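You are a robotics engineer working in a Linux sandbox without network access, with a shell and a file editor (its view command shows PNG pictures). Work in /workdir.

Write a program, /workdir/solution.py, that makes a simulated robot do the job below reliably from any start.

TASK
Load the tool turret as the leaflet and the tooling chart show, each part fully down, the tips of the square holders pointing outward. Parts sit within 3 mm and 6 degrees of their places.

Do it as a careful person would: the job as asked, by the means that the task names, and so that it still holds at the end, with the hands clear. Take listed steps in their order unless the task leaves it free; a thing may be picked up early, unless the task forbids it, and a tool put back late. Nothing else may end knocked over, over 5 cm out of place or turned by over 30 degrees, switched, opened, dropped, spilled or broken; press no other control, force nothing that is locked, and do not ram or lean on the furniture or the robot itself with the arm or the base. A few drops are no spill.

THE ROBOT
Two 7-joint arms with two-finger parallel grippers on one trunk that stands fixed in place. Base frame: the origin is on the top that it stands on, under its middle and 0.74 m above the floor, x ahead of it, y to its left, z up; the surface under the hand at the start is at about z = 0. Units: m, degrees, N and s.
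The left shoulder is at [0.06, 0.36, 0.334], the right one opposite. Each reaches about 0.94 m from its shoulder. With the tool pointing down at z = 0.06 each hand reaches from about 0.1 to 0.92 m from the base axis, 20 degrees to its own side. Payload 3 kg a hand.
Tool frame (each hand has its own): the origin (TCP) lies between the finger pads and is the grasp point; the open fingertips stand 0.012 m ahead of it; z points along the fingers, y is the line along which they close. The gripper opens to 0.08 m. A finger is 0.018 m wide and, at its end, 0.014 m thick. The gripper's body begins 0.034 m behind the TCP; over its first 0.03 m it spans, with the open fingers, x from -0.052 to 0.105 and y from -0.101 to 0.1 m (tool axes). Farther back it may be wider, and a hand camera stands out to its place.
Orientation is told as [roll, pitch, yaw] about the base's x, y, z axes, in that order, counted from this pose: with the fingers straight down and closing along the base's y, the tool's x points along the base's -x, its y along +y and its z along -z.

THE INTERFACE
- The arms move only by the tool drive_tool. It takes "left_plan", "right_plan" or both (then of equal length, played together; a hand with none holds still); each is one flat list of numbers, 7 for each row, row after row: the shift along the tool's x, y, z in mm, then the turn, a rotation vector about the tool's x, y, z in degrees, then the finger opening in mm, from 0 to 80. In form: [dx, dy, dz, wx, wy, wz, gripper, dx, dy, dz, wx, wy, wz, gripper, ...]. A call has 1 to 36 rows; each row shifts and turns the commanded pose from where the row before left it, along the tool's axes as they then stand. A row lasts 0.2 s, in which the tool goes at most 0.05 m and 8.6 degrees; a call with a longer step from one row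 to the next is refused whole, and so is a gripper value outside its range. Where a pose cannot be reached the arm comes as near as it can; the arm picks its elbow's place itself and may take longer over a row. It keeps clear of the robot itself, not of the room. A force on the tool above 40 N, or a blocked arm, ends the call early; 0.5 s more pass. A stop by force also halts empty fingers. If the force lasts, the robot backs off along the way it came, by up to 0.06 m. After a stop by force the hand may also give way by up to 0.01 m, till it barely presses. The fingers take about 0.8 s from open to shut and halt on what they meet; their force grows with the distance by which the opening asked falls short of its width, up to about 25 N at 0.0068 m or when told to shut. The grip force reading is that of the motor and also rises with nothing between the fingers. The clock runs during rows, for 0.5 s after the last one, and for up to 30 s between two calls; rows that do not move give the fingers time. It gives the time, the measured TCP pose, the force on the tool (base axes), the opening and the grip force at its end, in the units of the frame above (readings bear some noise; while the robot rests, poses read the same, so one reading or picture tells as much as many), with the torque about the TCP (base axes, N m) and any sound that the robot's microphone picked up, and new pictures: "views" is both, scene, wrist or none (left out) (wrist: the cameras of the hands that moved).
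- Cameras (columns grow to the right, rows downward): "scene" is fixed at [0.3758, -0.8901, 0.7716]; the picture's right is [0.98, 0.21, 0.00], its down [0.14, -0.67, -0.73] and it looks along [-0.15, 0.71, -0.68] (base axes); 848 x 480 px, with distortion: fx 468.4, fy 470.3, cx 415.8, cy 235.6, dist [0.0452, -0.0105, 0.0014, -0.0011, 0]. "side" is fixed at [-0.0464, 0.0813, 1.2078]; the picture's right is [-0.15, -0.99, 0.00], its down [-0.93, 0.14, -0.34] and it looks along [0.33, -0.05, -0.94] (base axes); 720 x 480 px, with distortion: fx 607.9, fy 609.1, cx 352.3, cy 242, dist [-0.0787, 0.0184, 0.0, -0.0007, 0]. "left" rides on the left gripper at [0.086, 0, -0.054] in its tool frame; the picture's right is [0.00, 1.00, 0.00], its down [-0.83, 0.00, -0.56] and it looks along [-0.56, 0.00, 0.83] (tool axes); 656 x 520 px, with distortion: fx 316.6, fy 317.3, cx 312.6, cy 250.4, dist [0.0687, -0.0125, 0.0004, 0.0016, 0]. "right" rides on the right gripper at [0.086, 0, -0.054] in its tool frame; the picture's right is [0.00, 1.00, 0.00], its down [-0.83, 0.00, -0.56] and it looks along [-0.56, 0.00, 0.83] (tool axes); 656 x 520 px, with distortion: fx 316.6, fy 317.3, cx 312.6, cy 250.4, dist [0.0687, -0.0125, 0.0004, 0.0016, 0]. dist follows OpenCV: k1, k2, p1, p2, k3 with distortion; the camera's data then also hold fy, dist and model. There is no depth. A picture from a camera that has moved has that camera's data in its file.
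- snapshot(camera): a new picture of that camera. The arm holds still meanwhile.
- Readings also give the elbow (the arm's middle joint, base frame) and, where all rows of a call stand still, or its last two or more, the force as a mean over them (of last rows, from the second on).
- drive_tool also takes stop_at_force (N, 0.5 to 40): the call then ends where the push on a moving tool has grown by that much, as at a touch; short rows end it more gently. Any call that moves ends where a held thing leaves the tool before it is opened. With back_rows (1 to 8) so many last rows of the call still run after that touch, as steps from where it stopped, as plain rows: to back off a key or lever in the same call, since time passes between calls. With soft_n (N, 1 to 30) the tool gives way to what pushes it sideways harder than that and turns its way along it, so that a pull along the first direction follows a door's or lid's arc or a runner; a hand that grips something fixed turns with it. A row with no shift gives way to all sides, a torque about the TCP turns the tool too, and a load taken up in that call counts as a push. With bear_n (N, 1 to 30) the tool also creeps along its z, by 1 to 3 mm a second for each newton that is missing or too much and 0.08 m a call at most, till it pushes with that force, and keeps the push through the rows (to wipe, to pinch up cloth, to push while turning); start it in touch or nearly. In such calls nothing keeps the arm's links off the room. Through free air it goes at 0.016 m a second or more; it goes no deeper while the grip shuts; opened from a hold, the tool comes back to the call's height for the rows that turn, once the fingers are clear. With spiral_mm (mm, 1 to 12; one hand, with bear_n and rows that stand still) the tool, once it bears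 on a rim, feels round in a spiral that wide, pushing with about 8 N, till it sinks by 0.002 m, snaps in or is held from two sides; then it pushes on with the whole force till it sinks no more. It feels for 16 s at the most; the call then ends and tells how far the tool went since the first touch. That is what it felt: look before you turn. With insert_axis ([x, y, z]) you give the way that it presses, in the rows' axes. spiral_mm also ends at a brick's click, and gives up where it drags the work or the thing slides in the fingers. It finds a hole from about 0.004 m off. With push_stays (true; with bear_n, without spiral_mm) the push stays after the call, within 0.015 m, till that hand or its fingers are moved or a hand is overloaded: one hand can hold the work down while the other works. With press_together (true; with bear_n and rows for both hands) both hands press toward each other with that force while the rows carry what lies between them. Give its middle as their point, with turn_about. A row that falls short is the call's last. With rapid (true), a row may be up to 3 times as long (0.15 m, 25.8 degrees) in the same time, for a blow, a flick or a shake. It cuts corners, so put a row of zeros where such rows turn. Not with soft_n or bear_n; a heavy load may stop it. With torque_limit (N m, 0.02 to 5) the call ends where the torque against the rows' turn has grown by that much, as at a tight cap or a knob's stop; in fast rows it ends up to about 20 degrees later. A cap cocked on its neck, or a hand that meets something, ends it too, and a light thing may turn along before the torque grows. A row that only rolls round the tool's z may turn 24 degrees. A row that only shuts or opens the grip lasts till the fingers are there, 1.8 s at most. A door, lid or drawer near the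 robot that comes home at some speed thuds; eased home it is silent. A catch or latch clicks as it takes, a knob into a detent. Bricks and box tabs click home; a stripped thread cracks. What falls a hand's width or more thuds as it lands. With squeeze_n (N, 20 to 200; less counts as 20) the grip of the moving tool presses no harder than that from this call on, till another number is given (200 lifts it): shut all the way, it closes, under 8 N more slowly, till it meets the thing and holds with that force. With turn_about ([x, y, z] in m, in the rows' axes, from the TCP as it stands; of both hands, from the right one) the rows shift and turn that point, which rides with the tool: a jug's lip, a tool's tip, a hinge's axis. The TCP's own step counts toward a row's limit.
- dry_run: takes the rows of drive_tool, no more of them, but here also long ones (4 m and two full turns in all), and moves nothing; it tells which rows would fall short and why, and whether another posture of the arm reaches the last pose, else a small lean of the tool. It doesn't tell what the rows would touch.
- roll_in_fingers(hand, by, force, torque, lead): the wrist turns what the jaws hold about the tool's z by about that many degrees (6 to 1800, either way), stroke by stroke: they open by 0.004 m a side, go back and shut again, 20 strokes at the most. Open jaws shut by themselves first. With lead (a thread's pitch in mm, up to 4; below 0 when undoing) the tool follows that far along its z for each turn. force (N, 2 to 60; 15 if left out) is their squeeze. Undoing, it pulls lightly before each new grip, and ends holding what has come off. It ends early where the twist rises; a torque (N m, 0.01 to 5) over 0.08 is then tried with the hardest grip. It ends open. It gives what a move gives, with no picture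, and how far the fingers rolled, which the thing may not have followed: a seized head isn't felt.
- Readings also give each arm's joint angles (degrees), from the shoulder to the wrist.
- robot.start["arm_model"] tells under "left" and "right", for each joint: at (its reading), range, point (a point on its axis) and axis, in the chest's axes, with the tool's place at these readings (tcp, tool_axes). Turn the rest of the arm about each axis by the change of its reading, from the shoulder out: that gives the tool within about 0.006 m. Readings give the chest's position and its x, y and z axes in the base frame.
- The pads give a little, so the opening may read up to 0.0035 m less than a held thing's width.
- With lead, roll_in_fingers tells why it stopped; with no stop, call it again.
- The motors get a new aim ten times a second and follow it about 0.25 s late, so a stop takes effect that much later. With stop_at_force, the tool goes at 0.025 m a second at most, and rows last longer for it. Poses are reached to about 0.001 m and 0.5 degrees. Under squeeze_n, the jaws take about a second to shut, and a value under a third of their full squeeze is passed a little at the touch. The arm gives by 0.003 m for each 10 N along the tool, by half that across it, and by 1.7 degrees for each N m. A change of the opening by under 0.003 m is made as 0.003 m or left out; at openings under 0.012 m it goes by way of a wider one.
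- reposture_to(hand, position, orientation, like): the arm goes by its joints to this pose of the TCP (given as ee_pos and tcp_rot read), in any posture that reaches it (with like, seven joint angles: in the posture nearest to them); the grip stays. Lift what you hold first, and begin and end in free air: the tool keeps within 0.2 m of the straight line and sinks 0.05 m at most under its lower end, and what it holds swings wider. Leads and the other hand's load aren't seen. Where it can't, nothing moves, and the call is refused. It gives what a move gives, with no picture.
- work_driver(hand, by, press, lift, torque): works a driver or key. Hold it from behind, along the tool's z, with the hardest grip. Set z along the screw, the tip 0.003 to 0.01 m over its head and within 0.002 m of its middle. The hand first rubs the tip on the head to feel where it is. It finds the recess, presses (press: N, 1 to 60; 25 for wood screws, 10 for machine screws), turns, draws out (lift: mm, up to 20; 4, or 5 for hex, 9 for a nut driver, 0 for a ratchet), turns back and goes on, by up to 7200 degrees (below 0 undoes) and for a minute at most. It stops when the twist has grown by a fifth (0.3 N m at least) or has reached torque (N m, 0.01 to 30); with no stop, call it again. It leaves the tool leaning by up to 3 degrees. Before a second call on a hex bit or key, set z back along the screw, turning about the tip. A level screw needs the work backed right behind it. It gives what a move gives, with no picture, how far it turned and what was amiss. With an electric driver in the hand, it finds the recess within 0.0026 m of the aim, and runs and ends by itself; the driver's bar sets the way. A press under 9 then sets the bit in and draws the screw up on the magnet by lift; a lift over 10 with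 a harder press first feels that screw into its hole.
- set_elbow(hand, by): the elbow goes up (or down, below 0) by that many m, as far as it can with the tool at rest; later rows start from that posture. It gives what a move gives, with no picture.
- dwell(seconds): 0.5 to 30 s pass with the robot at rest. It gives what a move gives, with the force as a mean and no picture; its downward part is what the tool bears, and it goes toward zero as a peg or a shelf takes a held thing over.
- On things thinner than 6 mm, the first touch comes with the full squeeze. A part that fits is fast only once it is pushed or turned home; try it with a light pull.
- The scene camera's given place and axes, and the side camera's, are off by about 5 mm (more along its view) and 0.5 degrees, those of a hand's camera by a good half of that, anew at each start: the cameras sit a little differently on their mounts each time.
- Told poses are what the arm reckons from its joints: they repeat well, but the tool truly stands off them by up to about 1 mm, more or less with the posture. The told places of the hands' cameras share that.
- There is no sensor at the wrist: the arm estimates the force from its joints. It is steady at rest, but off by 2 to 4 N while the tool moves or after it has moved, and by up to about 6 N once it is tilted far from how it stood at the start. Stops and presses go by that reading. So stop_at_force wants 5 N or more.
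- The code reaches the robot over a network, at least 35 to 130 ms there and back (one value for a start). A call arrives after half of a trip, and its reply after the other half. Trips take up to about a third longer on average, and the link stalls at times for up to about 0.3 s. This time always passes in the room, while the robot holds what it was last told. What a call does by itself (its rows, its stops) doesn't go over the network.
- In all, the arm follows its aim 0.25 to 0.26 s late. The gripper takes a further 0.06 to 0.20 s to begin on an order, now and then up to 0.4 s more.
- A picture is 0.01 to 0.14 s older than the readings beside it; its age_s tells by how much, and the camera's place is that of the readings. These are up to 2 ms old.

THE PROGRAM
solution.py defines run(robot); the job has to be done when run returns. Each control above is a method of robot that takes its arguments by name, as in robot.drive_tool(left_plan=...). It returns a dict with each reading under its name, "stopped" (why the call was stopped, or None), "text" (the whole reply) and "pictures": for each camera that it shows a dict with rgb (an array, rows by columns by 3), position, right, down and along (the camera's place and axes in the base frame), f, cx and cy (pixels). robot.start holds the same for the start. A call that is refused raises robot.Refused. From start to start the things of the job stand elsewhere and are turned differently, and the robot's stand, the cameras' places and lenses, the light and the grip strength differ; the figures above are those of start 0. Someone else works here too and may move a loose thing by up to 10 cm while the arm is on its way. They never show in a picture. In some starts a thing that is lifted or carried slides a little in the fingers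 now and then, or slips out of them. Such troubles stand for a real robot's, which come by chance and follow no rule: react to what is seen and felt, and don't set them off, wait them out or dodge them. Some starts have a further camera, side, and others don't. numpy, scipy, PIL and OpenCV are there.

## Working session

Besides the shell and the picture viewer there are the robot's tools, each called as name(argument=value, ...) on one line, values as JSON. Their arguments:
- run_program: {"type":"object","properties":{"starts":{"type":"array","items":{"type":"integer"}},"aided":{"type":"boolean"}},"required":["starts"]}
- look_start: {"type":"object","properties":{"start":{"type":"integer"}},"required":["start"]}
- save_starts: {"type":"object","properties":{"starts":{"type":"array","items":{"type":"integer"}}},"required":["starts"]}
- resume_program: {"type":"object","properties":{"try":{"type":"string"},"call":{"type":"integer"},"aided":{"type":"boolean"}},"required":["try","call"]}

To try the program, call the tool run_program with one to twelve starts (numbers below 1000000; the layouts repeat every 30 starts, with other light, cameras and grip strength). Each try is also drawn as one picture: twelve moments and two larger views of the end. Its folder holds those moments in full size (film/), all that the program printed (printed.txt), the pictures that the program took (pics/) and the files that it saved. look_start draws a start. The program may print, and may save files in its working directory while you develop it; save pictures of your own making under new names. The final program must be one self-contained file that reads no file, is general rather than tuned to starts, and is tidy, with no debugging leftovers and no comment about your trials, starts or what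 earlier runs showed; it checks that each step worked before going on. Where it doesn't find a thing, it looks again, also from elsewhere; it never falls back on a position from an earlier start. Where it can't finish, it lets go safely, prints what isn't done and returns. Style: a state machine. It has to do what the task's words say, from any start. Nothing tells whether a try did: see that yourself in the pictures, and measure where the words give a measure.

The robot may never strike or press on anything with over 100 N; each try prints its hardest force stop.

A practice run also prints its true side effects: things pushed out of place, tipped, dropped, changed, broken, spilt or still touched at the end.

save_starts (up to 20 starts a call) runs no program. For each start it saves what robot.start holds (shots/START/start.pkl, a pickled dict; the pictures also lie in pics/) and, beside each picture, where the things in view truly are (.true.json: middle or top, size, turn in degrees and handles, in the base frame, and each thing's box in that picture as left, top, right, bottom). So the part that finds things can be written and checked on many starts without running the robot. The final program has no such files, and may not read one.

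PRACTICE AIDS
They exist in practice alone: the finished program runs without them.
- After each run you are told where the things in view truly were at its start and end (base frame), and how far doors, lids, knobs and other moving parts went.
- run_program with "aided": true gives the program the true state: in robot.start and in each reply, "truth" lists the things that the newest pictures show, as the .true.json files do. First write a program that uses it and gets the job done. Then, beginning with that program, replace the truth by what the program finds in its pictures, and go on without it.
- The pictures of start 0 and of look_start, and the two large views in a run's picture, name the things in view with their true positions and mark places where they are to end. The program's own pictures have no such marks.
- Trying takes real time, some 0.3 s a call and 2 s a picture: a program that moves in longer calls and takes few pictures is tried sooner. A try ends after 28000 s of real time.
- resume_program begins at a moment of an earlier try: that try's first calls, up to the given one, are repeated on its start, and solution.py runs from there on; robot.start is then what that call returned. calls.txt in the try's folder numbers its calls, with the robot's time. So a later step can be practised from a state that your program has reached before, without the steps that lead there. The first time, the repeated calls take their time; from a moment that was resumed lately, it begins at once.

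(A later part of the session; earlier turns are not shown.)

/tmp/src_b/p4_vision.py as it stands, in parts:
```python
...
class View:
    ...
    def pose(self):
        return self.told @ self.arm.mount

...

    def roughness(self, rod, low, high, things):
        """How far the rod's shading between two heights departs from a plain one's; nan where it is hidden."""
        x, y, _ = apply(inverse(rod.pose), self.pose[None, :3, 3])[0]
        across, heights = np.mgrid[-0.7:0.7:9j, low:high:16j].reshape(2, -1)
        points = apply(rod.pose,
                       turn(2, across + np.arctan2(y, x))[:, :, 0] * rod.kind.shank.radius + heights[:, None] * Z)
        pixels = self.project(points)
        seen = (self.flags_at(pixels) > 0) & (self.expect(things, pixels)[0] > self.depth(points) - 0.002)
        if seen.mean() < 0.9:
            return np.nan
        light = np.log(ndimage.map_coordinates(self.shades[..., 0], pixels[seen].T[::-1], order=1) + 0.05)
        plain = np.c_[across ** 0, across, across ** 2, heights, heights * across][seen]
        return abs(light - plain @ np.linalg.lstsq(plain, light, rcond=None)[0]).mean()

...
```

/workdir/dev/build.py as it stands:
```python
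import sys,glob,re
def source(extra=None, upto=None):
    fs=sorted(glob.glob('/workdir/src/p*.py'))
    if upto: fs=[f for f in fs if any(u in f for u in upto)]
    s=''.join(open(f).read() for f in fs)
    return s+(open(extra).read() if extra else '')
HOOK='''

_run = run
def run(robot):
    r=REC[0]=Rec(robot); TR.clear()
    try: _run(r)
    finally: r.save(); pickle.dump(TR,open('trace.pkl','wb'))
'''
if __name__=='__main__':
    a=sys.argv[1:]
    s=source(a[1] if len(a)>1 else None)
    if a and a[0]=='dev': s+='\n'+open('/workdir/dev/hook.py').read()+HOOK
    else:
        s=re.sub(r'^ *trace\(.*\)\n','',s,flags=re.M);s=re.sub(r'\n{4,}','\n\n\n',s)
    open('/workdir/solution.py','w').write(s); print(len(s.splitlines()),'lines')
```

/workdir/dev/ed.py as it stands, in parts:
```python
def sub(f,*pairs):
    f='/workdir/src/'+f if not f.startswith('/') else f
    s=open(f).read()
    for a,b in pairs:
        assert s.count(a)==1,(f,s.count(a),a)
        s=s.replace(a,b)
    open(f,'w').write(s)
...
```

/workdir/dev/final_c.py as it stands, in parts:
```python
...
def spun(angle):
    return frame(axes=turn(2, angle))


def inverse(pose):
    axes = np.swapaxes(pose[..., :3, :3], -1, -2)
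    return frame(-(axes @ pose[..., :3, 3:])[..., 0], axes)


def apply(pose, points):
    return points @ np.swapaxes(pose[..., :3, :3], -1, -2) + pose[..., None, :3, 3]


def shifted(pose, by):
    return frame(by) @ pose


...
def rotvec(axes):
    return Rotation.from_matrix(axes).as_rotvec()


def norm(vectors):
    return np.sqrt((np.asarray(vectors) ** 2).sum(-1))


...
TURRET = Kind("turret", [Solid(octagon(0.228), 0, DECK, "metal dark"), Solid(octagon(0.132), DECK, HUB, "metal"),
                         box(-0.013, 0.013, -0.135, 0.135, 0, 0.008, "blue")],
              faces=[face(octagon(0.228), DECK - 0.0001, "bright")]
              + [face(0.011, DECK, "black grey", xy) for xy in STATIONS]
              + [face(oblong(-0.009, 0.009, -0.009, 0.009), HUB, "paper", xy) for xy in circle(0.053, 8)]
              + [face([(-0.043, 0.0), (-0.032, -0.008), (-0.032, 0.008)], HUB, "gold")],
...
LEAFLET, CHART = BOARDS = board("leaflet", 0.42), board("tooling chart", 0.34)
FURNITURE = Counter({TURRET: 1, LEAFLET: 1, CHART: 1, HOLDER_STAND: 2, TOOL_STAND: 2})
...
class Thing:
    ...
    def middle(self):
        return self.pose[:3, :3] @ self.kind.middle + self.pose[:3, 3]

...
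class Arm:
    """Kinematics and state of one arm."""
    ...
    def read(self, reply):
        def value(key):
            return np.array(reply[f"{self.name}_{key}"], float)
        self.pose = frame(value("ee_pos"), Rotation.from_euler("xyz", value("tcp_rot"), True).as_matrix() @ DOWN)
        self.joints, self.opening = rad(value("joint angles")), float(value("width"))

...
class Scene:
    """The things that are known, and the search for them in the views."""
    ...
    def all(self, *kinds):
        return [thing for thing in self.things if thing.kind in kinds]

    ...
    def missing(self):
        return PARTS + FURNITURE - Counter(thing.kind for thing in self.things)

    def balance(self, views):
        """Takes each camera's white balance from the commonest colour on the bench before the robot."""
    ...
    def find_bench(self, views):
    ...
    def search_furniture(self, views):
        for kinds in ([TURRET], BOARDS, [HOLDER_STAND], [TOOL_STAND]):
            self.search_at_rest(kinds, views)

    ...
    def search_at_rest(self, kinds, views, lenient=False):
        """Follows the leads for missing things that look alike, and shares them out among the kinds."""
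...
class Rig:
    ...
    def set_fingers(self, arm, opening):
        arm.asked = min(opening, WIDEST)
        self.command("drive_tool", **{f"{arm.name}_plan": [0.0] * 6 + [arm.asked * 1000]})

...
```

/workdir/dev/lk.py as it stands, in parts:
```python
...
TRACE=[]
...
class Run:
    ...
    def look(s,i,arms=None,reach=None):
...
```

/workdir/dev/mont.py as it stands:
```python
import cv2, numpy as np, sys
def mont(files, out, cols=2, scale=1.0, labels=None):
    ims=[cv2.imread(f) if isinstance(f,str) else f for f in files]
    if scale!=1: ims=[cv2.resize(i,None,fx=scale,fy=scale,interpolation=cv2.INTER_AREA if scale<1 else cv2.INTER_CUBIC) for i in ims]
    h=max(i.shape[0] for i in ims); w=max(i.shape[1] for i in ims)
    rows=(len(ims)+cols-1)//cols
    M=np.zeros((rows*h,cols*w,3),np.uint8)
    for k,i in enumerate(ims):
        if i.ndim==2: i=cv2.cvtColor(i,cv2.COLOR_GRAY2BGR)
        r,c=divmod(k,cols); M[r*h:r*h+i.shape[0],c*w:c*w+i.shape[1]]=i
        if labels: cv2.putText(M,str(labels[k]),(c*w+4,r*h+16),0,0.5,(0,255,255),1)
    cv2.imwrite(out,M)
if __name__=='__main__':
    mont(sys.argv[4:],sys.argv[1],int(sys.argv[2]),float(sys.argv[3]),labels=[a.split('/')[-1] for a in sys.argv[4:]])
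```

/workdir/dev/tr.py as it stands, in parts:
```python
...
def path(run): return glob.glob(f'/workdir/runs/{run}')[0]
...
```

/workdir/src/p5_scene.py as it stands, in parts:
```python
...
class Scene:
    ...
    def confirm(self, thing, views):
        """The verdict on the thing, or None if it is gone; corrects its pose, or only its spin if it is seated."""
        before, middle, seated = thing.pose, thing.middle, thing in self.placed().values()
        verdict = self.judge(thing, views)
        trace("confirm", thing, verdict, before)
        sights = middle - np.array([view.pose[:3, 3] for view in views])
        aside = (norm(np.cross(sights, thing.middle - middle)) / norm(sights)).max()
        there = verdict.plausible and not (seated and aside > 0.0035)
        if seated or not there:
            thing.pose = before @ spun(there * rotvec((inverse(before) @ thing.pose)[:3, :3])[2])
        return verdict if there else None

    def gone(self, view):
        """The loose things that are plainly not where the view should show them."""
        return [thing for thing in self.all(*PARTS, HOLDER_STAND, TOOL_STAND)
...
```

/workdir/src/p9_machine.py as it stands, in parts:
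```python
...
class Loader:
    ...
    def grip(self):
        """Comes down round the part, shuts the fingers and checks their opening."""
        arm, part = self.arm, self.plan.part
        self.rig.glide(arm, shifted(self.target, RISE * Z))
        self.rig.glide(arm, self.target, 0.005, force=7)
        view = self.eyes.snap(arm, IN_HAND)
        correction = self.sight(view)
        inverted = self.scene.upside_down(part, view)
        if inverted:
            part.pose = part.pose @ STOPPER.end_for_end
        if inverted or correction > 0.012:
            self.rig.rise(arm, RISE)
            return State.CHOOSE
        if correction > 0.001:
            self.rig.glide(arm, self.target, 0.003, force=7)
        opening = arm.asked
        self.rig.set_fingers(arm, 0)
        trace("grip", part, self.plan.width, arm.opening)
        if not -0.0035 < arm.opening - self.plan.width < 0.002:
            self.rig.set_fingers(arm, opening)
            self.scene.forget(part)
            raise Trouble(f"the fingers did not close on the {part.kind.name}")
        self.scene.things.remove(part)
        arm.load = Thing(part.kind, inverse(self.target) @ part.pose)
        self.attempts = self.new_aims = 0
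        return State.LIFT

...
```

resume_program(try="040_start274", call=351, aided=true)

```text
start 274: the program ran to its end; ended at 630 s after 1 calls; force stops 0; side effects: none; picture: runs/043_start274/film.png
truly, at the start (base frame, m): round tool holder middle [0.194, 0.14, 0.034], turned -76.0 degrees; round tool holder middle [0.556, 0.282, 0.034], turned -115.0 degrees; round tool holder middle [0.12, -0.217, 0.034], turned 74.0 degrees; round tool holder middle [0.205, -0.066, 0.034], turned -19.0 degrees; square tool holder middle [0.242, 0.47, 0.033], turned -67.0 degrees; square tool holder middle [0.13, -0.073, 0.033], turned 173.0 degrees; blanking stopper middle [0.438, 0.391, 0.022], turned 75.0 degrees; blanking stopper middle [0.288, -0.492, 0.022], turned 87.0 degrees; reducing sleeve middle [0.213, 0.382, 0.02], turned -18.0 degrees; reducing sleeve middle [0.388, -0.483, 0.019], turned 135.0 degrees; twist drill middle [0.307, 0.39, 0.062], turned -90.0 degrees; reamer middle [0.325, -0.398, 0.049], turned -89.0 degrees; boring bar middle [0.362, 0.39, 0.05], turned -90.0 degrees; stock stop middle [0.237, -0.129, 0.034], turned -174.0 degrees; leaflet middle [0.625, 0.003, 0.133], turned -91.0 degrees; tool stand middle [0.307, 0.39, 0.016], turned -90.0 degrees
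truly, at the end (base frame, m): round tool holder middle [0.401, -0.061, 0.058], turned -43.0 degrees; round tool holder middle [0.279, -0.061, 0.058], turned 143.0 degrees; round tool holder middle [0.426, 0.0, 0.058], turned 15.0 degrees; round tool holder middle [0.34, 0.086, 0.058], turned 65.0 degrees; square tool holder middle [0.409, 0.069, 0.057], turned 45.0 degrees; square tool holder middle [0.242, 0.0, 0.057], turned -180.0 degrees; blanking stopper middle [0.34, -0.086, 0.058], turned 20.0 degrees; blanking stopper middle [0.279, 0.061, 0.058], turned -91.0 degrees; reducing sleeve middle [0.076, 0.477, 0.013], turned -138.0 degrees; reducing sleeve middle [0.279, -0.061, 0.085], turned 180.0 degrees; twist drill middle [0.307, 0.391, 0.062], turned -90.0 degrees; stock stop middle [0.237, -0.129, 0.034], turned -174.0 degrees; tool stand middle [0.307, 0.391, 0.016], turned -90.0 degrees; holder stand middle [0.295, 0.275, 0.019], turned -90.0 degrees
629.9 0.0 None [([0.079, 0.477, 0.013], 81), ([0.279, -0.061, 0.085], 0)]
```

```bash
cd /workdir; cp dev/final_c.py solution.py; cat dev/ed.py
```

```text
def sub(f,*pairs):
    f='/workdir/src/'+f if not f.startswith('/') else f
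    s=open(f).read()
    for a,b in pairs:
        assert s.count(a)==1,(f,s.count(a),a)
        s=s.replace(a,b)
    open(f,'w').write(s)
def block(f,start,end,new):
    """replace from the text start up to (not including) the text end"""
    f='/workdir/src/'+f if not f.startswith('/') else f
    s=open(f).read();assert s.count(start)==1,(s.count(start),start)
    a=s.index(start);b=s.index(end,a+len(start)) if end else len(s)
    open(f,'w').write(s[:a]+new+s[b:])
```

```bash
cd /workdir/dev; python - <<'E'
from ed import sub
sub('p5_scene.py',
('''        if seated or not there:
            thing.pose = before @ spun(there * rotvec((inverse(before) @ thing.pose)[:3, :3])[2])
        return verdict if there else None
''','''        if seated or not there:
            thing.pose = before @ spun(there * rotvec((inverse(before) @ thing.pose)[:3, :3])[2])
        elif len(views) == 1:
            thing.pose = shifted(thing.pose, -views[0].illusion(thing, thing.middle - middle))
        return verdict if there else None
'''))
sub('p4_vision.py',
('''    def roughness(self''','''    def illusion(self, thing, shift):
        """The part of a level shift of the thing that a slight error in the camera's height would feign."""
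        drop = self.pose[2, 3] - apply(thing.pose, thing.kind.vertices)[:, 2].max()
        ahead = (thing.middle - self.pose[:3, 3]) * (1, 1, 0)
        along = ahead * (shift @ ahead) / (ahead @ ahead)
        return along * (norm(along) < 0.006 and norm(along) * abs(drop) < 0.002 * norm(ahead))

    def roughness(self'''))
sub('p9_machine.py',
('''        self.rig.set_fingers(arm, 0)
''','''        self.rig.set_fingers(arm, self.plan.width - 0.002)
        self.rig.set_fingers(arm, 0)
'''),
('''"""Comes down round the part, shuts the fingers and checks their opening."""''','''"""Comes down round the part, shuts the fingers, lightly at first, and checks their opening."""'''))
E
cd ..; python dev/build.py dev
```

```text
2301 lines
```

run_program(starts=[274,279,265,266], aided=true)

```text
start 274: the program ran to its end; ended at 645 s after 435 calls; force stops 0; side effects: none; picture: runs/044_start274/film.png
truly, at the start (base frame, m): round tool holder middle [0.194, 0.14, 0.034], turned -76.0 degrees; round tool holder middle [0.556, 0.282, 0.034], turned -115.0 degrees; round tool holder middle [0.12, -0.217, 0.034], turned 74.0 degrees; round tool holder middle [0.205, -0.066, 0.034], turned -19.0 degrees; square tool holder middle [0.242, 0.47, 0.033], turned -67.0 degrees; square tool holder middle [0.13, -0.073, 0.033], turned 173.0 degrees; blanking stopper middle [0.438, 0.391, 0.022], turned 75.0 degrees; blanking stopper middle [0.288, -0.492, 0.022], turned 87.0 degrees; reducing sleeve middle [0.213, 0.382, 0.02], turned -18.0 degrees; reducing sleeve middle [0.388, -0.483, 0.019], turned 135.0 degrees; twist drill middle [0.307, 0.39, 0.062], turned -90.0 degrees; reamer middle [0.325, -0.398, 0.049], turned -89.0 degrees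; boring bar middle [0.362, 0.39, 0.05], turned -90.0 degrees; stock stop middle [0.237, -0.129, 0.034], turned -174.0 degrees; leaflet middle [0.625, 0.003, 0.133], turned -91.0 degrees; tool stand middle [0.307, 0.39, 0.016], turned -90.0 degrees
truly, at the end (base frame, m): round tool holder middle [0.401, -0.061, 0.058], turned -22.0 degrees; round tool holder middle [0.279, -0.061, 0.058], turned 143.0 degrees; round tool holder middle [0.426, 0.0, 0.058], turned 9.0 degrees; round tool holder middle [0.34, 0.086, 0.058], turned 70.0 degrees; square tool holder middle [0.242, 0.0, 0.057], turned -180.0 degrees; square tool holder middle [0.41, 0.07, 0.057], turned 45.0 degrees; blanking stopper middle [0.34, -0.086, 0.058], turned 20.0 degrees; blanking stopper middle [0.279, 0.061, 0.058], turned -100.0 degrees; reducing sleeve middle [0.427, 0.0, 0.085], turned 40.0 degrees; reducing sleeve middle [0.279, -0.06, 0.085], turned 179.0 degrees; twist drill middle [0.28, -0.06, 0.122], turned -122.0 degrees; reamer middle [0.427, 0.0, 0.109], turned -129.0 degrees; boring bar middle [0.4, -0.061, 0.11], turned -95.0 degrees; stock stop middle [0.34, 0.087, 0.098], turned -140.0 degrees
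The turret is loaded.

start 279: the program ran to its end; ended at 658 s after 431 calls; force stops 0; side effects: none; picture: runs/044_start279/film.png
truly, at the start (base frame, m): round tool holder middle [0.228, 0.18, 0.034], turned -80.0 degrees; round tool holder middle [0.104, 0.187, 0.034], turned -173.0 degrees; round tool holder middle [0.396, -0.16, 0.034], turned -21.0 degrees; round tool holder middle [0.441, -0.236, 0.034], turned 25.0 degrees; square tool holder middle [0.426, 0.234, 0.033], turned -52.0 degrees; square tool holder middle [0.125, -0.123, 0.033], turned -131.0 degrees; blanking stopper middle [0.21, 0.066, 0.022], turned -24.0 degrees; blanking stopper middle [0.467, -0.117, 0.022], turned 41.0 degrees; reducing sleeve middle [0.194, 0.386, 0.019], turned -42.0 degrees; reducing sleeve middle [0.486, -0.359, 0.019], turned -10.0 degrees; twist drill middle [0.409, 0.422, 0.062], turned -121.0 degrees; reamer middle [0.32, -0.403, 0.049], turned -75.0 degrees; boring bar middle [0.457, 0.394, 0.05], turned -121.0 degrees; stock stop middle [0.224, -0.156, 0.034], turned -29.0 degrees; tooling chart middle [0.639, -0.345, 0.133], turned -90.0 degrees; leaflet middle [0.617, 0.102, 0.133], turned -86.0 degrees
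truly, at the end (base frame, m): round tool holder middle [0.426, 0.0, 0.058], turned 0.0 degrees; round tool holder middle [0.401, -0.06, 0.058], turned -171.0 degrees; round tool holder middle [0.34, 0.086, 0.058], turned -45.0 degrees; round tool holder middle [0.279, -0.061, 0.058], turned 90.0 degrees; square tool holder middle [0.241, 0.0, 0.057], turned -180.0 degrees; square tool holder middle [0.409, 0.069, 0.057], turned 45.0 degrees; blanking stopper middle [0.34, -0.086, 0.058], turned -57.0 degrees; blanking stopper middle [0.279, 0.061, 0.058], turned 165.0 degrees; reducing sleeve middle [0.426, 0.001, 0.085], turned 37.0 degrees; reducing sleeve middle [0.28, -0.06, 0.085], turned 5.0 degrees; twist drill middle [0.28, -0.06, 0.122], turned -128.0 degrees; reamer middle [0.426, 0.001, 0.109], turned -117.0 degrees; boring bar middle [0.401, -0.06, 0.11], turned -177.0 degrees; stock stop middle [0.339, 0.086, 0.098], turned 139.0 degrees
lift: the round holder slipped out
carry: the left arm was stopped (stopped (left hand): the held thing left the tool; the commanded pose is now the measured one)
The turret is loaded.

start 265: the program ran to its end; ended at 692 s after 432 calls; force stops 0; side effects: none; picture: runs/044_start265/film.png
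truly, at the start (base frame, m): round tool holder middle [0.149, 0.072, 0.034], turned 133.0 degrees; round tool holder middle [0.186, 0.173, 0.034], turned 55.0 degrees; round tool holder middle [0.152, -0.005, 0.034], turned -70.0 degrees; round tool holder middle [0.219, -0.08, 0.034], turned 90.0 degrees; square tool holder middle [0.422, 0.334, 0.033], turned -66.0 degrees; square tool holder middle [0.419, -0.447, 0.033], turned -160.0 degrees; blanking stopper middle [0.369, 0.254, 0.022], turned 42.0 degrees; blanking stopper middle [0.153, -0.096, 0.016], turned -141.0 degrees; reducing sleeve middle [0.45, 0.474, 0.019], turned 120.0 degrees; reducing sleeve middle [0.376, -0.199, 0.019], turned 4.0 degrees; twist drill middle [0.27, 0.5, 0.062], turned -63.0 degrees; reamer middle [0.261, -0.364, 0.049], turned -90.0 degrees; boring bar middle [0.319, 0.525, 0.05], turned -63.0 degrees; stock stop middle [0.422, -0.083, 0.034], turned 16.0 degrees; leaflet middle [0.601, 0.075, 0.133], turned -91.0 degrees; tool stand middle [0.27, 0.5, 0.016], turned -63.0 degrees
truly, at the end (base frame, m): round tool holder middle [0.351, -0.011, 0.058], turned 87.0 degrees; round tool holder middle [0.229, -0.01, 0.058], turned -36.0 degrees; round tool holder middle [0.376, 0.05, 0.058], turned -138.0 degrees; round tool holder middle [0.29, 0.136, 0.058], turned 134.0 degrees; square tool holder middle [0.192, 0.05, 0.057], turned 180.0 degrees; square tool holder middle [0.36, 0.12, 0.057], turned 45.0 degrees; blanking stopper middle [0.29, -0.036, 0.058], turned -88.0 degrees; blanking stopper middle [0.229, 0.111, 0.058], turned -27.0 degrees; reducing sleeve middle [0.376, 0.05, 0.085], turned 64.0 degrees; reducing sleeve middle [0.23, -0.011, 0.085], turned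 32.0 degrees; twist drill middle [0.23, -0.011, 0.122], turned -112.0 degrees; reamer middle [0.376, 0.05, 0.109], turned -99.0 degrees; boring bar middle [0.351, -0.01, 0.11], turned -119.0 degrees; stock stop middle [0.29, 0.135, 0.098], turned 16.0 degrees
The turret is loaded.

start 266: the program ran to its end; ended at 770 s after 464 calls; force stops 0; side effects: none; picture: runs/044_start266/film.png
truly, at the start (base frame, m): round tool holder middle [0.179, 0.259, 0.034], turned -172.0 degrees; round tool holder middle [0.092, 0.074, 0.034], turned -60.0 degrees; round tool holder middle [0.214, -0.305, 0.034], turned 176.0 degrees; round tool holder middle [0.382, -0.384, 0.034], turned 147.0 degrees; square tool holder middle [0.08, -0.124, 0.033], turned 75.0 degrees; square tool holder middle [0.463, -0.401, 0.033], turned 0.0 degrees; blanking stopper middle [0.171, -0.087, 0.022], turned 160.0 degrees; blanking stopper middle [0.469, -0.53, 0.022], turned -49.0 degrees; reducing sleeve middle [0.127, 0.185, 0.019], turned -155.0 degrees; reducing sleeve middle [0.194, -0.251, 0.019], turned -103.0 degrees; twist drill middle [0.39, 0.232, 0.062], turned -112.0 degrees; reamer middle [0.344, -0.602, 0.049], turned -95.0 degrees; boring bar middle [0.441, 0.211, 0.05], turned -112.0 degrees; stock stop middle [0.157, -0.572, 0.034], turned -11.0 degrees; tooling chart middle [0.647, -0.588, 0.133], turned -84.0 degrees; leaflet middle [0.575, -0.095, 0.133], turned -89.0 degrees
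truly, at the end (base frame, m): round tool holder middle [0.426, -0.2, 0.058], turned -171.0 degrees; round tool holder middle [0.279, -0.261, 0.058], turned -125.0 degrees; round tool holder middle [0.34, -0.114, 0.058], turned -125.0 degrees; round tool holder middle [0.401, -0.261, 0.058], turned 131.0 degrees; square tool holder middle [0.242, -0.2, 0.057], turned 180.0 degrees; square tool holder middle [0.409, -0.131, 0.057], turned 45.0 degrees; blanking stopper middle [0.34, -0.286, 0.058], turned -93.0 degrees; blanking stopper middle [0.279, -0.139, 0.058], turned -63.0 degrees; reducing sleeve middle [0.28, -0.26, 0.085], turned -103.0 degrees; reducing sleeve middle [0.425, -0.2, 0.085], turned -151.0 degrees; twist drill middle [0.28, -0.26, 0.122], turned -74.0 degrees; reamer middle [0.425, -0.2, 0.109], turned -17.0 degrees; boring bar middle [0.401, -0.261, 0.11], turned 30.0 degrees; stock stop middle [0.34, -0.115, 0.098], turned 84.0 degrees; tool stand middle [0.344, -0.602, 0.016], turned -95.0 degrees
The turret is loaded.
```

```bash
cd /workdir/dev; ls; cat lk.py; cat sm.py; ls ../runs/040_start279/pics | grep png | head -44 | tr '\n' ' '; echo; ls ../runs/044_start279/pics | grep png | head -30 | tr '\n' ' '
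```

```text
__pycache__
all.sh
ax.py
ba0.py
build.py
c1.py
c2.py
cal0.npy
ch.py
col.pkl
crops.py
cs.py
data.py
dk.py
dr.py
dr2.py
dry.py
ed.py
ends.py
eo.py
exp1.py
fake.py
final_a.py
final_b.py
final_c.py
gd.py
gd2.pkl
gd2.py
gs.pkl
gs.py
hook.py
kin0.py
ld.py
ld2.py
lib0.py
lib1.py
lint.py
lk.py
ls.py
lv.py
m1.py
m2.py
m3.py
mc.py
mont.py
mt.py
mt2.py
mt3.py
mt4.py
mt5.py
mt6.py
p1.py
p2.py
pf.py
pl.py
rp.py
rv.py
safe_017.py
scenes
sh.py
shp.py
sl.py
sm.py
so.py
so2.py
so3.py
so4.py
sp.py
spot.py
st.py
survey.py
sw.py
t1.py
t2.py
t3.py
top.py
tr.py
truth.py
tt.py
v1.py
v2.py
v3.py
v4.py
v5.py
v6.py
vis0.py
why.py
why2.py
why3.py
why4.py
why5.py
x_drop.py
x_dry.py
x_keep.py
x_prof.py
x_rp.py
x_survey.py
zm.py
"""Rebuild the looks of a recorded run."""
import sys,time,os,glob,pickle;sys.path.insert(0,'/workdir/dev')
from build import source
from mont import mont
import tr as TRM
TRACE=[]
def trace(*a): TRACE.append(a)
exec(compile(source(),'sol','exec'))
np.set_printoptions(precision=2,suppress=True,linewidth=190)
KINDS={k.name:k for k in [*PARTS,*FURNITURE,MAST,FOOT]}
class Run:
    def __init__(s,run):
        s.p=TRM.path(run);s.L,s.T=TRM.load(run)
        files=[f for f in sorted(glob.glob(s.p+'/pics/*.png'),key=lambda f:int(os.path.basename(f).split('_')[0])) if not os.path.basename(f).startswith('000_')]
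        idx=[i for i,l in enumerate(s.L) if l[0]=='snapshot'];s.files=dict(zip(idx[::-1],files[::-1]));s.snaps={t[0]:t for t in s.T if t[2]=='snap'}
    def look(s,i,arms=None,reach=None):
        _,_,_,v,scn,*rr=s.snaps[i];j=i;reach=reach or (rr[0] if rr else 0.13 if v['load'] else np.inf)
        while s.L[j][0]=='snapshot' or isinstance(s.L[j][2],str): j-=1
        own=arms is None
        arms=arms or [Arm(h,s.L[0][2]) for h in('left','right')]
        for a in arms: a.read(s.L[j][2])
        k=int(v['arm']=='right');arm=arms[k]
        if own: arm.mount=v['mount'];arm.white=v['white']
        arm.load=v['load'] and Thing(KINDS[v['load'][0]],v['load'][1])
        p=dict(s.L[i][2]['pictures'][arm.name]);p['rgb']=cv2.imread(s.files[i])[:,:,::-1].copy()
        view=View(arm,arms[1-k],p,reach)
        if arm.white is not None: view.develop()
        sc=Scene(arms);sc.things[:]=[Thing(KINDS[n],P) for n,P in scn['things'] if n in KINDS];sc.things+=[Thing(prop(t.kind),t.pose) for t in sc.all(*BOARDS)]
        if scn['bench'] is not None:
            lo,hi=scn['bench'].min(0),scn['bench'].max(0);sc.bench=Thing(Kind('bench',[box(lo[0],hi[0],lo[1],hi[1],-0.001,0,'bench')]));sc.things.append(Thing(Kind('wall',[box(hi[0]+0.015,1,lo[1],hi[1],0,0.9)])))
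        view.truth=s.L[i][2].get('truth') or []
        return view,sc,arm
def draw(view,things,z=1,crop=None,dots=True,others=None):
    im=np.ascontiguousarray(cv2.resize(view.rgb[:,:,::-1],None,fx=z,fy=z,interpolation=cv2.INTER_CUBIC));m=cv2.resize(view.open*1,None,fx=z,fy=z,interpolation=0)==0;im[m]=im[m]*0.7
    for t in things if dots else []:
        p,n,c=view.outline(t,others or things)
        for u,v in ((view.project(apply(t.pose,p))+0.5)*z).astype(int): im[v,u]=(0,255,0) if t.kind in PARTS else (255,0,255)
    if crop: x,y,w,h=(int(c*z) for c in crop);im=im[y:y+h,x:x+w]
    return im
if __name__=='__main__':
    r=Run(sys.argv[1]);ims=[]
    full='-f' in sys.argv
    for i in [int(x) for x in sys.argv[2:] if x[0]!='-']:
        v,sc,arm=r.look(i);th=sc.things+([Thing(arm.load.kind,v.tool@arm.load.pose)] if arm.load else [])
        ims.append(draw(v,th) if full else draw(v,th,2,(215,200,200,290)))
    mont(ims,'/workdir/view/a.png',3 if full else 4)
"""one line of oddities per run: sm.py PREFIX"""
import sys,glob,numpy as np,tr
for d in sorted(glob.glob(f'/workdir/runs/{sys.argv[1]}_start*')):
    run=d.split('/')[-1];L,T=tr.load(run);P=[t[3] for t in T if t[2]=='plan']
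    n=lambda s:sum(t[2]=='state' and t[3]==s for t in T)
    low=[round(t[4]*1000) for t in T if t[2]=='lower' and t[4]>0.003]
    print(run,'plans',len(P),'aside',sum(bool(p) and not p['job'] and p['width']>0 for p in P),'none',sum(not p for p in P),'nudge',n('NUDGE'),'lift',n('LIFT'),'review',n('REVIEW'),'inspect',n('INSPECT'),'short',low,'trouble',sum(t[2]=='trouble' for t in T),'cpu',round(T[-1][1]))
000_left.png 000_right.png 000_scene.png 000_side.png 008_left.png 010_left.png 013_left.png 015_left.png 017_left.png 020_left.png 022_left.png 024_left.png 030_right.png 032_right.png 035_right.png 037_right.png 039_right.png 042_right.png 044_right.png 046_right.png 052_left.png 054_left.png 057_left.png 060_left.png 063_left.png 065_left.png 071_right.png 073_right.png 076_right.png 078_right.png 080_right.png 083_right.png 085_right.png 089_right.png 091_right.png 094_right.png 100_left.png 102_left.png 104_left.png 110_right.png 113_right.png 115_right.png 119_right.png 122_right.png 
000_left.png 000_right.png 000_scene.png 000_side.png 008_left.png 010_left.png 013_left.png 015_left.png 017_left.png 020_left.png 022_left.png 024_left.png 030_right.png 032_right.png 034_right.png 037_right.png 039_right.png 042_right.png 044_right.png 046_right.png 050_right.png 052_right.png 055_right.png 061_left.png 064_left.png 066_left.png 070_left.png 074_left.png 078_left.png 081_left.png 
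```

```bash
cd /workdir/dev; export OMP_NUM_THREADS=1 OPENBLAS_NUM_THREADS=1; cat > sf.py <<'E'
"""first survey of a run with the pictures of another run of the same start: sf.py DEVRUN PICRUN"""
from lk import *
r=Run(sys.argv[1]);p=TRM.path(sys.argv[2])
files=[f for f in sorted(glob.glob(p+'/pics/*.png')) if not os.path.basename(f).startswith('000_')][:16]
idx=sorted(r.snaps)[:16]
for i,f in zip(idx,files): r.files[i]=f
arms=[Arm(h,r.L[0][2]) for h in('left','right')]
views=[r.look(i,arms)[0] for i in idx]
sc=Scene(arms);sc.balance(views);sc.find_bench(views);print(sc.bench.kind.vertices.min(0),sc.bench.kind.vertices.max(0))
sc.search_furniture(views)
for t in TRACE:
    if t[0]=='lead' and t[1].kind in(TURRET,*BOARDS): print(t[1].kind.name,t[1].middle,np.degrees(np.arctan2(t[1].pose[1,0],t[1].pose[0,0])).round(),np.array(t[2],float))
print({k.name:n for k,n in sc.missing().items() if k in FURNITURE})
E
python sf.py 044_start279 040_start279; python sf.py 044_start279 044_start279
```

```text
[-0.05 -0.68 -0.  ] [0.77 0.68 0.  ]
turret [ 0.34 -0.    0.03] 0.0 [0.34 0.92 0.95 0.41]
turret [ 0.64 -0.38  0.03] 160.0 [0.09 0.82 0.87 0.13]
turret [0.63 0.01 0.03] 136.0 [0.13 0.73 0.78 0.12]
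turret [0.63 0.16 0.03] -137.0 [0.06 0.81 0.84 0.15]
leaflet [ 0.64 -0.32  0.13] -0.0 [0.05 0.43 0.78 0.33]
tooling chart [ 0.64 -0.34  0.13] -1.0 [0.09 0.7  0.92 0.7 ]
leaflet [0.62 0.11 0.13] 4.0 [0.14 0.7  0.92 0.56]
tooling chart [0.62 0.06 0.13] 4.0 [0.13 0.7  0.91 0.42]
tooling chart [0.63 0.06 0.13] 4.0 [0.   0.22 0.38 0.59]
tooling chart [0.63 0.06 0.13] 4.0 [0.   0.22 0.38 0.6 ]
{}
[-0.05 -0.68 -0.  ] [0.77 0.68 0.  ]
turret [ 0.34 -0.    0.03] -0.0 [0.35 0.92 0.95 0.45]
turret [ 0.64 -0.38  0.03] 140.0 [0.09 0.79 0.86 0.14]
turret [0.63 0.01 0.03] -150.0 [0.14 0.75 0.79 0.13]
turret [0.63 0.15 0.03] -167.0 [0.06 0.79 0.81 0.16]
leaflet [ 0.64 -0.32  0.13] -0.0 [0.06 0.44 0.79 0.39]
tooling chart [ 0.64 -0.34  0.13] -1.0 [0.09 0.7  0.92 0.71]
leaflet [0.62 0.1  0.13] 4.0 [0.14 0.68 0.91 0.58]
tooling chart [0.62 0.06 0.13] 5.0 [0.13 0.7  0.91 0.49]
leaflet [0.62 0.11 0.13] 4.0 [0.04 0.22 0.91 0.73]
tooling chart [0.62 0.07 0.13] 4.0 [0.04 0.22 0.91 0.54]
tooling chart [ 0.64 -0.35  0.13] -1.0 [0.   0.23 0.76 0.65]
{}
```

```bash
cd /workdir/dev; export OMP_NUM_THREADS=1 OPENBLAS_NUM_THREADS=1; cat >> sf.py <<'E'
base=[t for t in sc.things if t.kind not in FURNITURE or t.kind is TURRET]
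for seed in range(1,25):
    TRACE.clear();sc.things[:]=base;sc.chance=np.random.default_rng(seed);sc.search_at_rest(BOARDS,views)
    B=sc.all(*BOARDS);ok=len(B)==2 and sc.all(LEAFLET)[0].middle[1]>0
    print(seed,ok,[(t.kind.name[:4],t.middle[:2].round(3).tolist()) for t in B])
    if not ok:
        for t in TRACE:
            if t[0]=='lead': print('    ',t[1].kind.name,np.degrees(np.arctan2(t[1].pose[1,0],t[1].pose[0,0])).round(),np.array(t[2],float))
E
time python sf.py 044_start279 040_start279 | tail -n +13
```

```text
1 True [('tool', [0.64, -0.344]), ('leaf', [0.62, 0.109])]
2 True [('tool', [0.64, -0.344]), ('leaf', [0.62, 0.109])]
3 True [('tool', [0.64, -0.344]), ('leaf', [0.62, 0.109])]
4 True [('tool', [0.64, -0.344]), ('leaf', [0.62, 0.109])]
5 True [('tool', [0.64, -0.344]), ('leaf', [0.62, 0.109])]
6 True [('tool', [0.64, -0.344]), ('leaf', [0.62, 0.109])]
7 True [('tool', [0.64, -0.344]), ('leaf', [0.62, 0.109])]
8 True [('tool', [0.64, -0.344]), ('leaf', [0.62, 0.109])]
9 True [('tool', [0.64, -0.344]), ('leaf', [0.62, 0.109])]
10 True [('tool', [0.64, -0.344]), ('leaf', [0.62, 0.109])]
11 True [('tool', [0.64, -0.344]), ('leaf', [0.62, 0.109])]
12 True [('tool', [0.64, -0.344]), ('leaf', [0.62, 0.109])]
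13 True [('tool', [0.64, -0.344]), ('leaf', [0.62, 0.109])]
14 True [('tool', [0.64, -0.344]), ('leaf', [0.62, 0.109])]
15 True [('tool', [0.64, -0.344]), ('leaf', [0.62, 0.109])]
16 True [('tool', [0.64, -0.344]), ('leaf', [0.62, 0.109])]
17 True [('tool', [0.64, -0.344]), ('leaf', [0.62, 0.109])]
18 True [('tool', [0.64, -0.344]), ('leaf', [0.62, 0.109])]
19 True [('tool', [0.64, -0.344]), ('leaf', [0.62, 0.109])]
20 True [('tool', [0.64, -0.344]), ('leaf', [0.62, 0.109])]
21 True [('tool', [0.64, -0.344]), ('leaf', [0.62, 0.109])]
22 True [('tool', [0.64, -0.344]), ('leaf', [0.62, 0.109])]
23 True [('tool', [0.64, -0.344]), ('leaf', [0.62, 0.109])]
24 True [('tool', [0.64, -0.344]), ('leaf', [0.62, 0.109])]
real	0m38.474s
user	0m38.434s
sys	0m0.084s
```

```bash
cd /workdir/dev; export OMP_NUM_THREADS=1 OPENBLAS_NUM_THREADS=1; python - <<'E'
s=open('sf.py').read();s=s[:s.index('base=[')]
s+='''base=[t for t in sc.things if t.kind not in FURNITURE]
for seed in range(1,41):
    TRACE.clear();sc.things[:]=base;sc.chance=np.random.default_rng(seed);sc.search_at_rest([TURRET],views)
    B=sc.all(TURRET);ok=len(B)==1 and abs(B[0].pose[1,0])<0.05 and B[0].pose[0,0]>0
    print(seed,ok,round(float(TRACE[0][2].edges),2),end='; ')
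    if not ok:
        print()
        for t in TRACE:
            if t[0]=='lead': print('    ',t[1].middle,np.degrees(np.arctan2(t[1].pose[1,0],t[1].pose[0,0])).round(),np.array(t[2],float))
'''
open('sf.py','w').write(s)
E
time python sf.py 044_start279 040_start279 | tail -n +13
```

```text
1 True 0.41; 2 True 0.41; 3 True 0.41; 4 True 0.41; 5 True 0.41; 6 True 0.41; 7 True 0.41; 8 True 0.41; 9 True 0.41; 10 True 0.41; 11 True 0.41; 12 True 0.41; 13 True 0.41; 14 True 0.41; 15 True 0.41; 16 True 0.41; 17 True 0.41; 18 True 0.41; 19 True 0.41; 20 True 0.41; 21 True 0.41; 22 True 0.41; 23 True 0.41; 24 True 0.41; 25 True 0.41; 26 True 0.16; 27 True 0.41; 28 True 0.41; 29 True 0.41; 30 True 0.41; 31 True 0.41; 32 True 0.41; 33 True 0.41; 34 True 0.41; 35 True 0.41; 36 True 0.41; 37 True 0.41; 38 True 0.41; 39 True 0.41; 40 True 0.41; 
real	1m34.593s
user	1m34.566s
sys	0m0.060s
```

```bash
cd /workdir; python dev/build.py final; python dev/lint.py; cp solution.py dev/final_d.py; grep -n "trace\|truth\|pickle\|open(" solution.py | head
```

```text
2243 lines
2243 lines; 0 over 120
```

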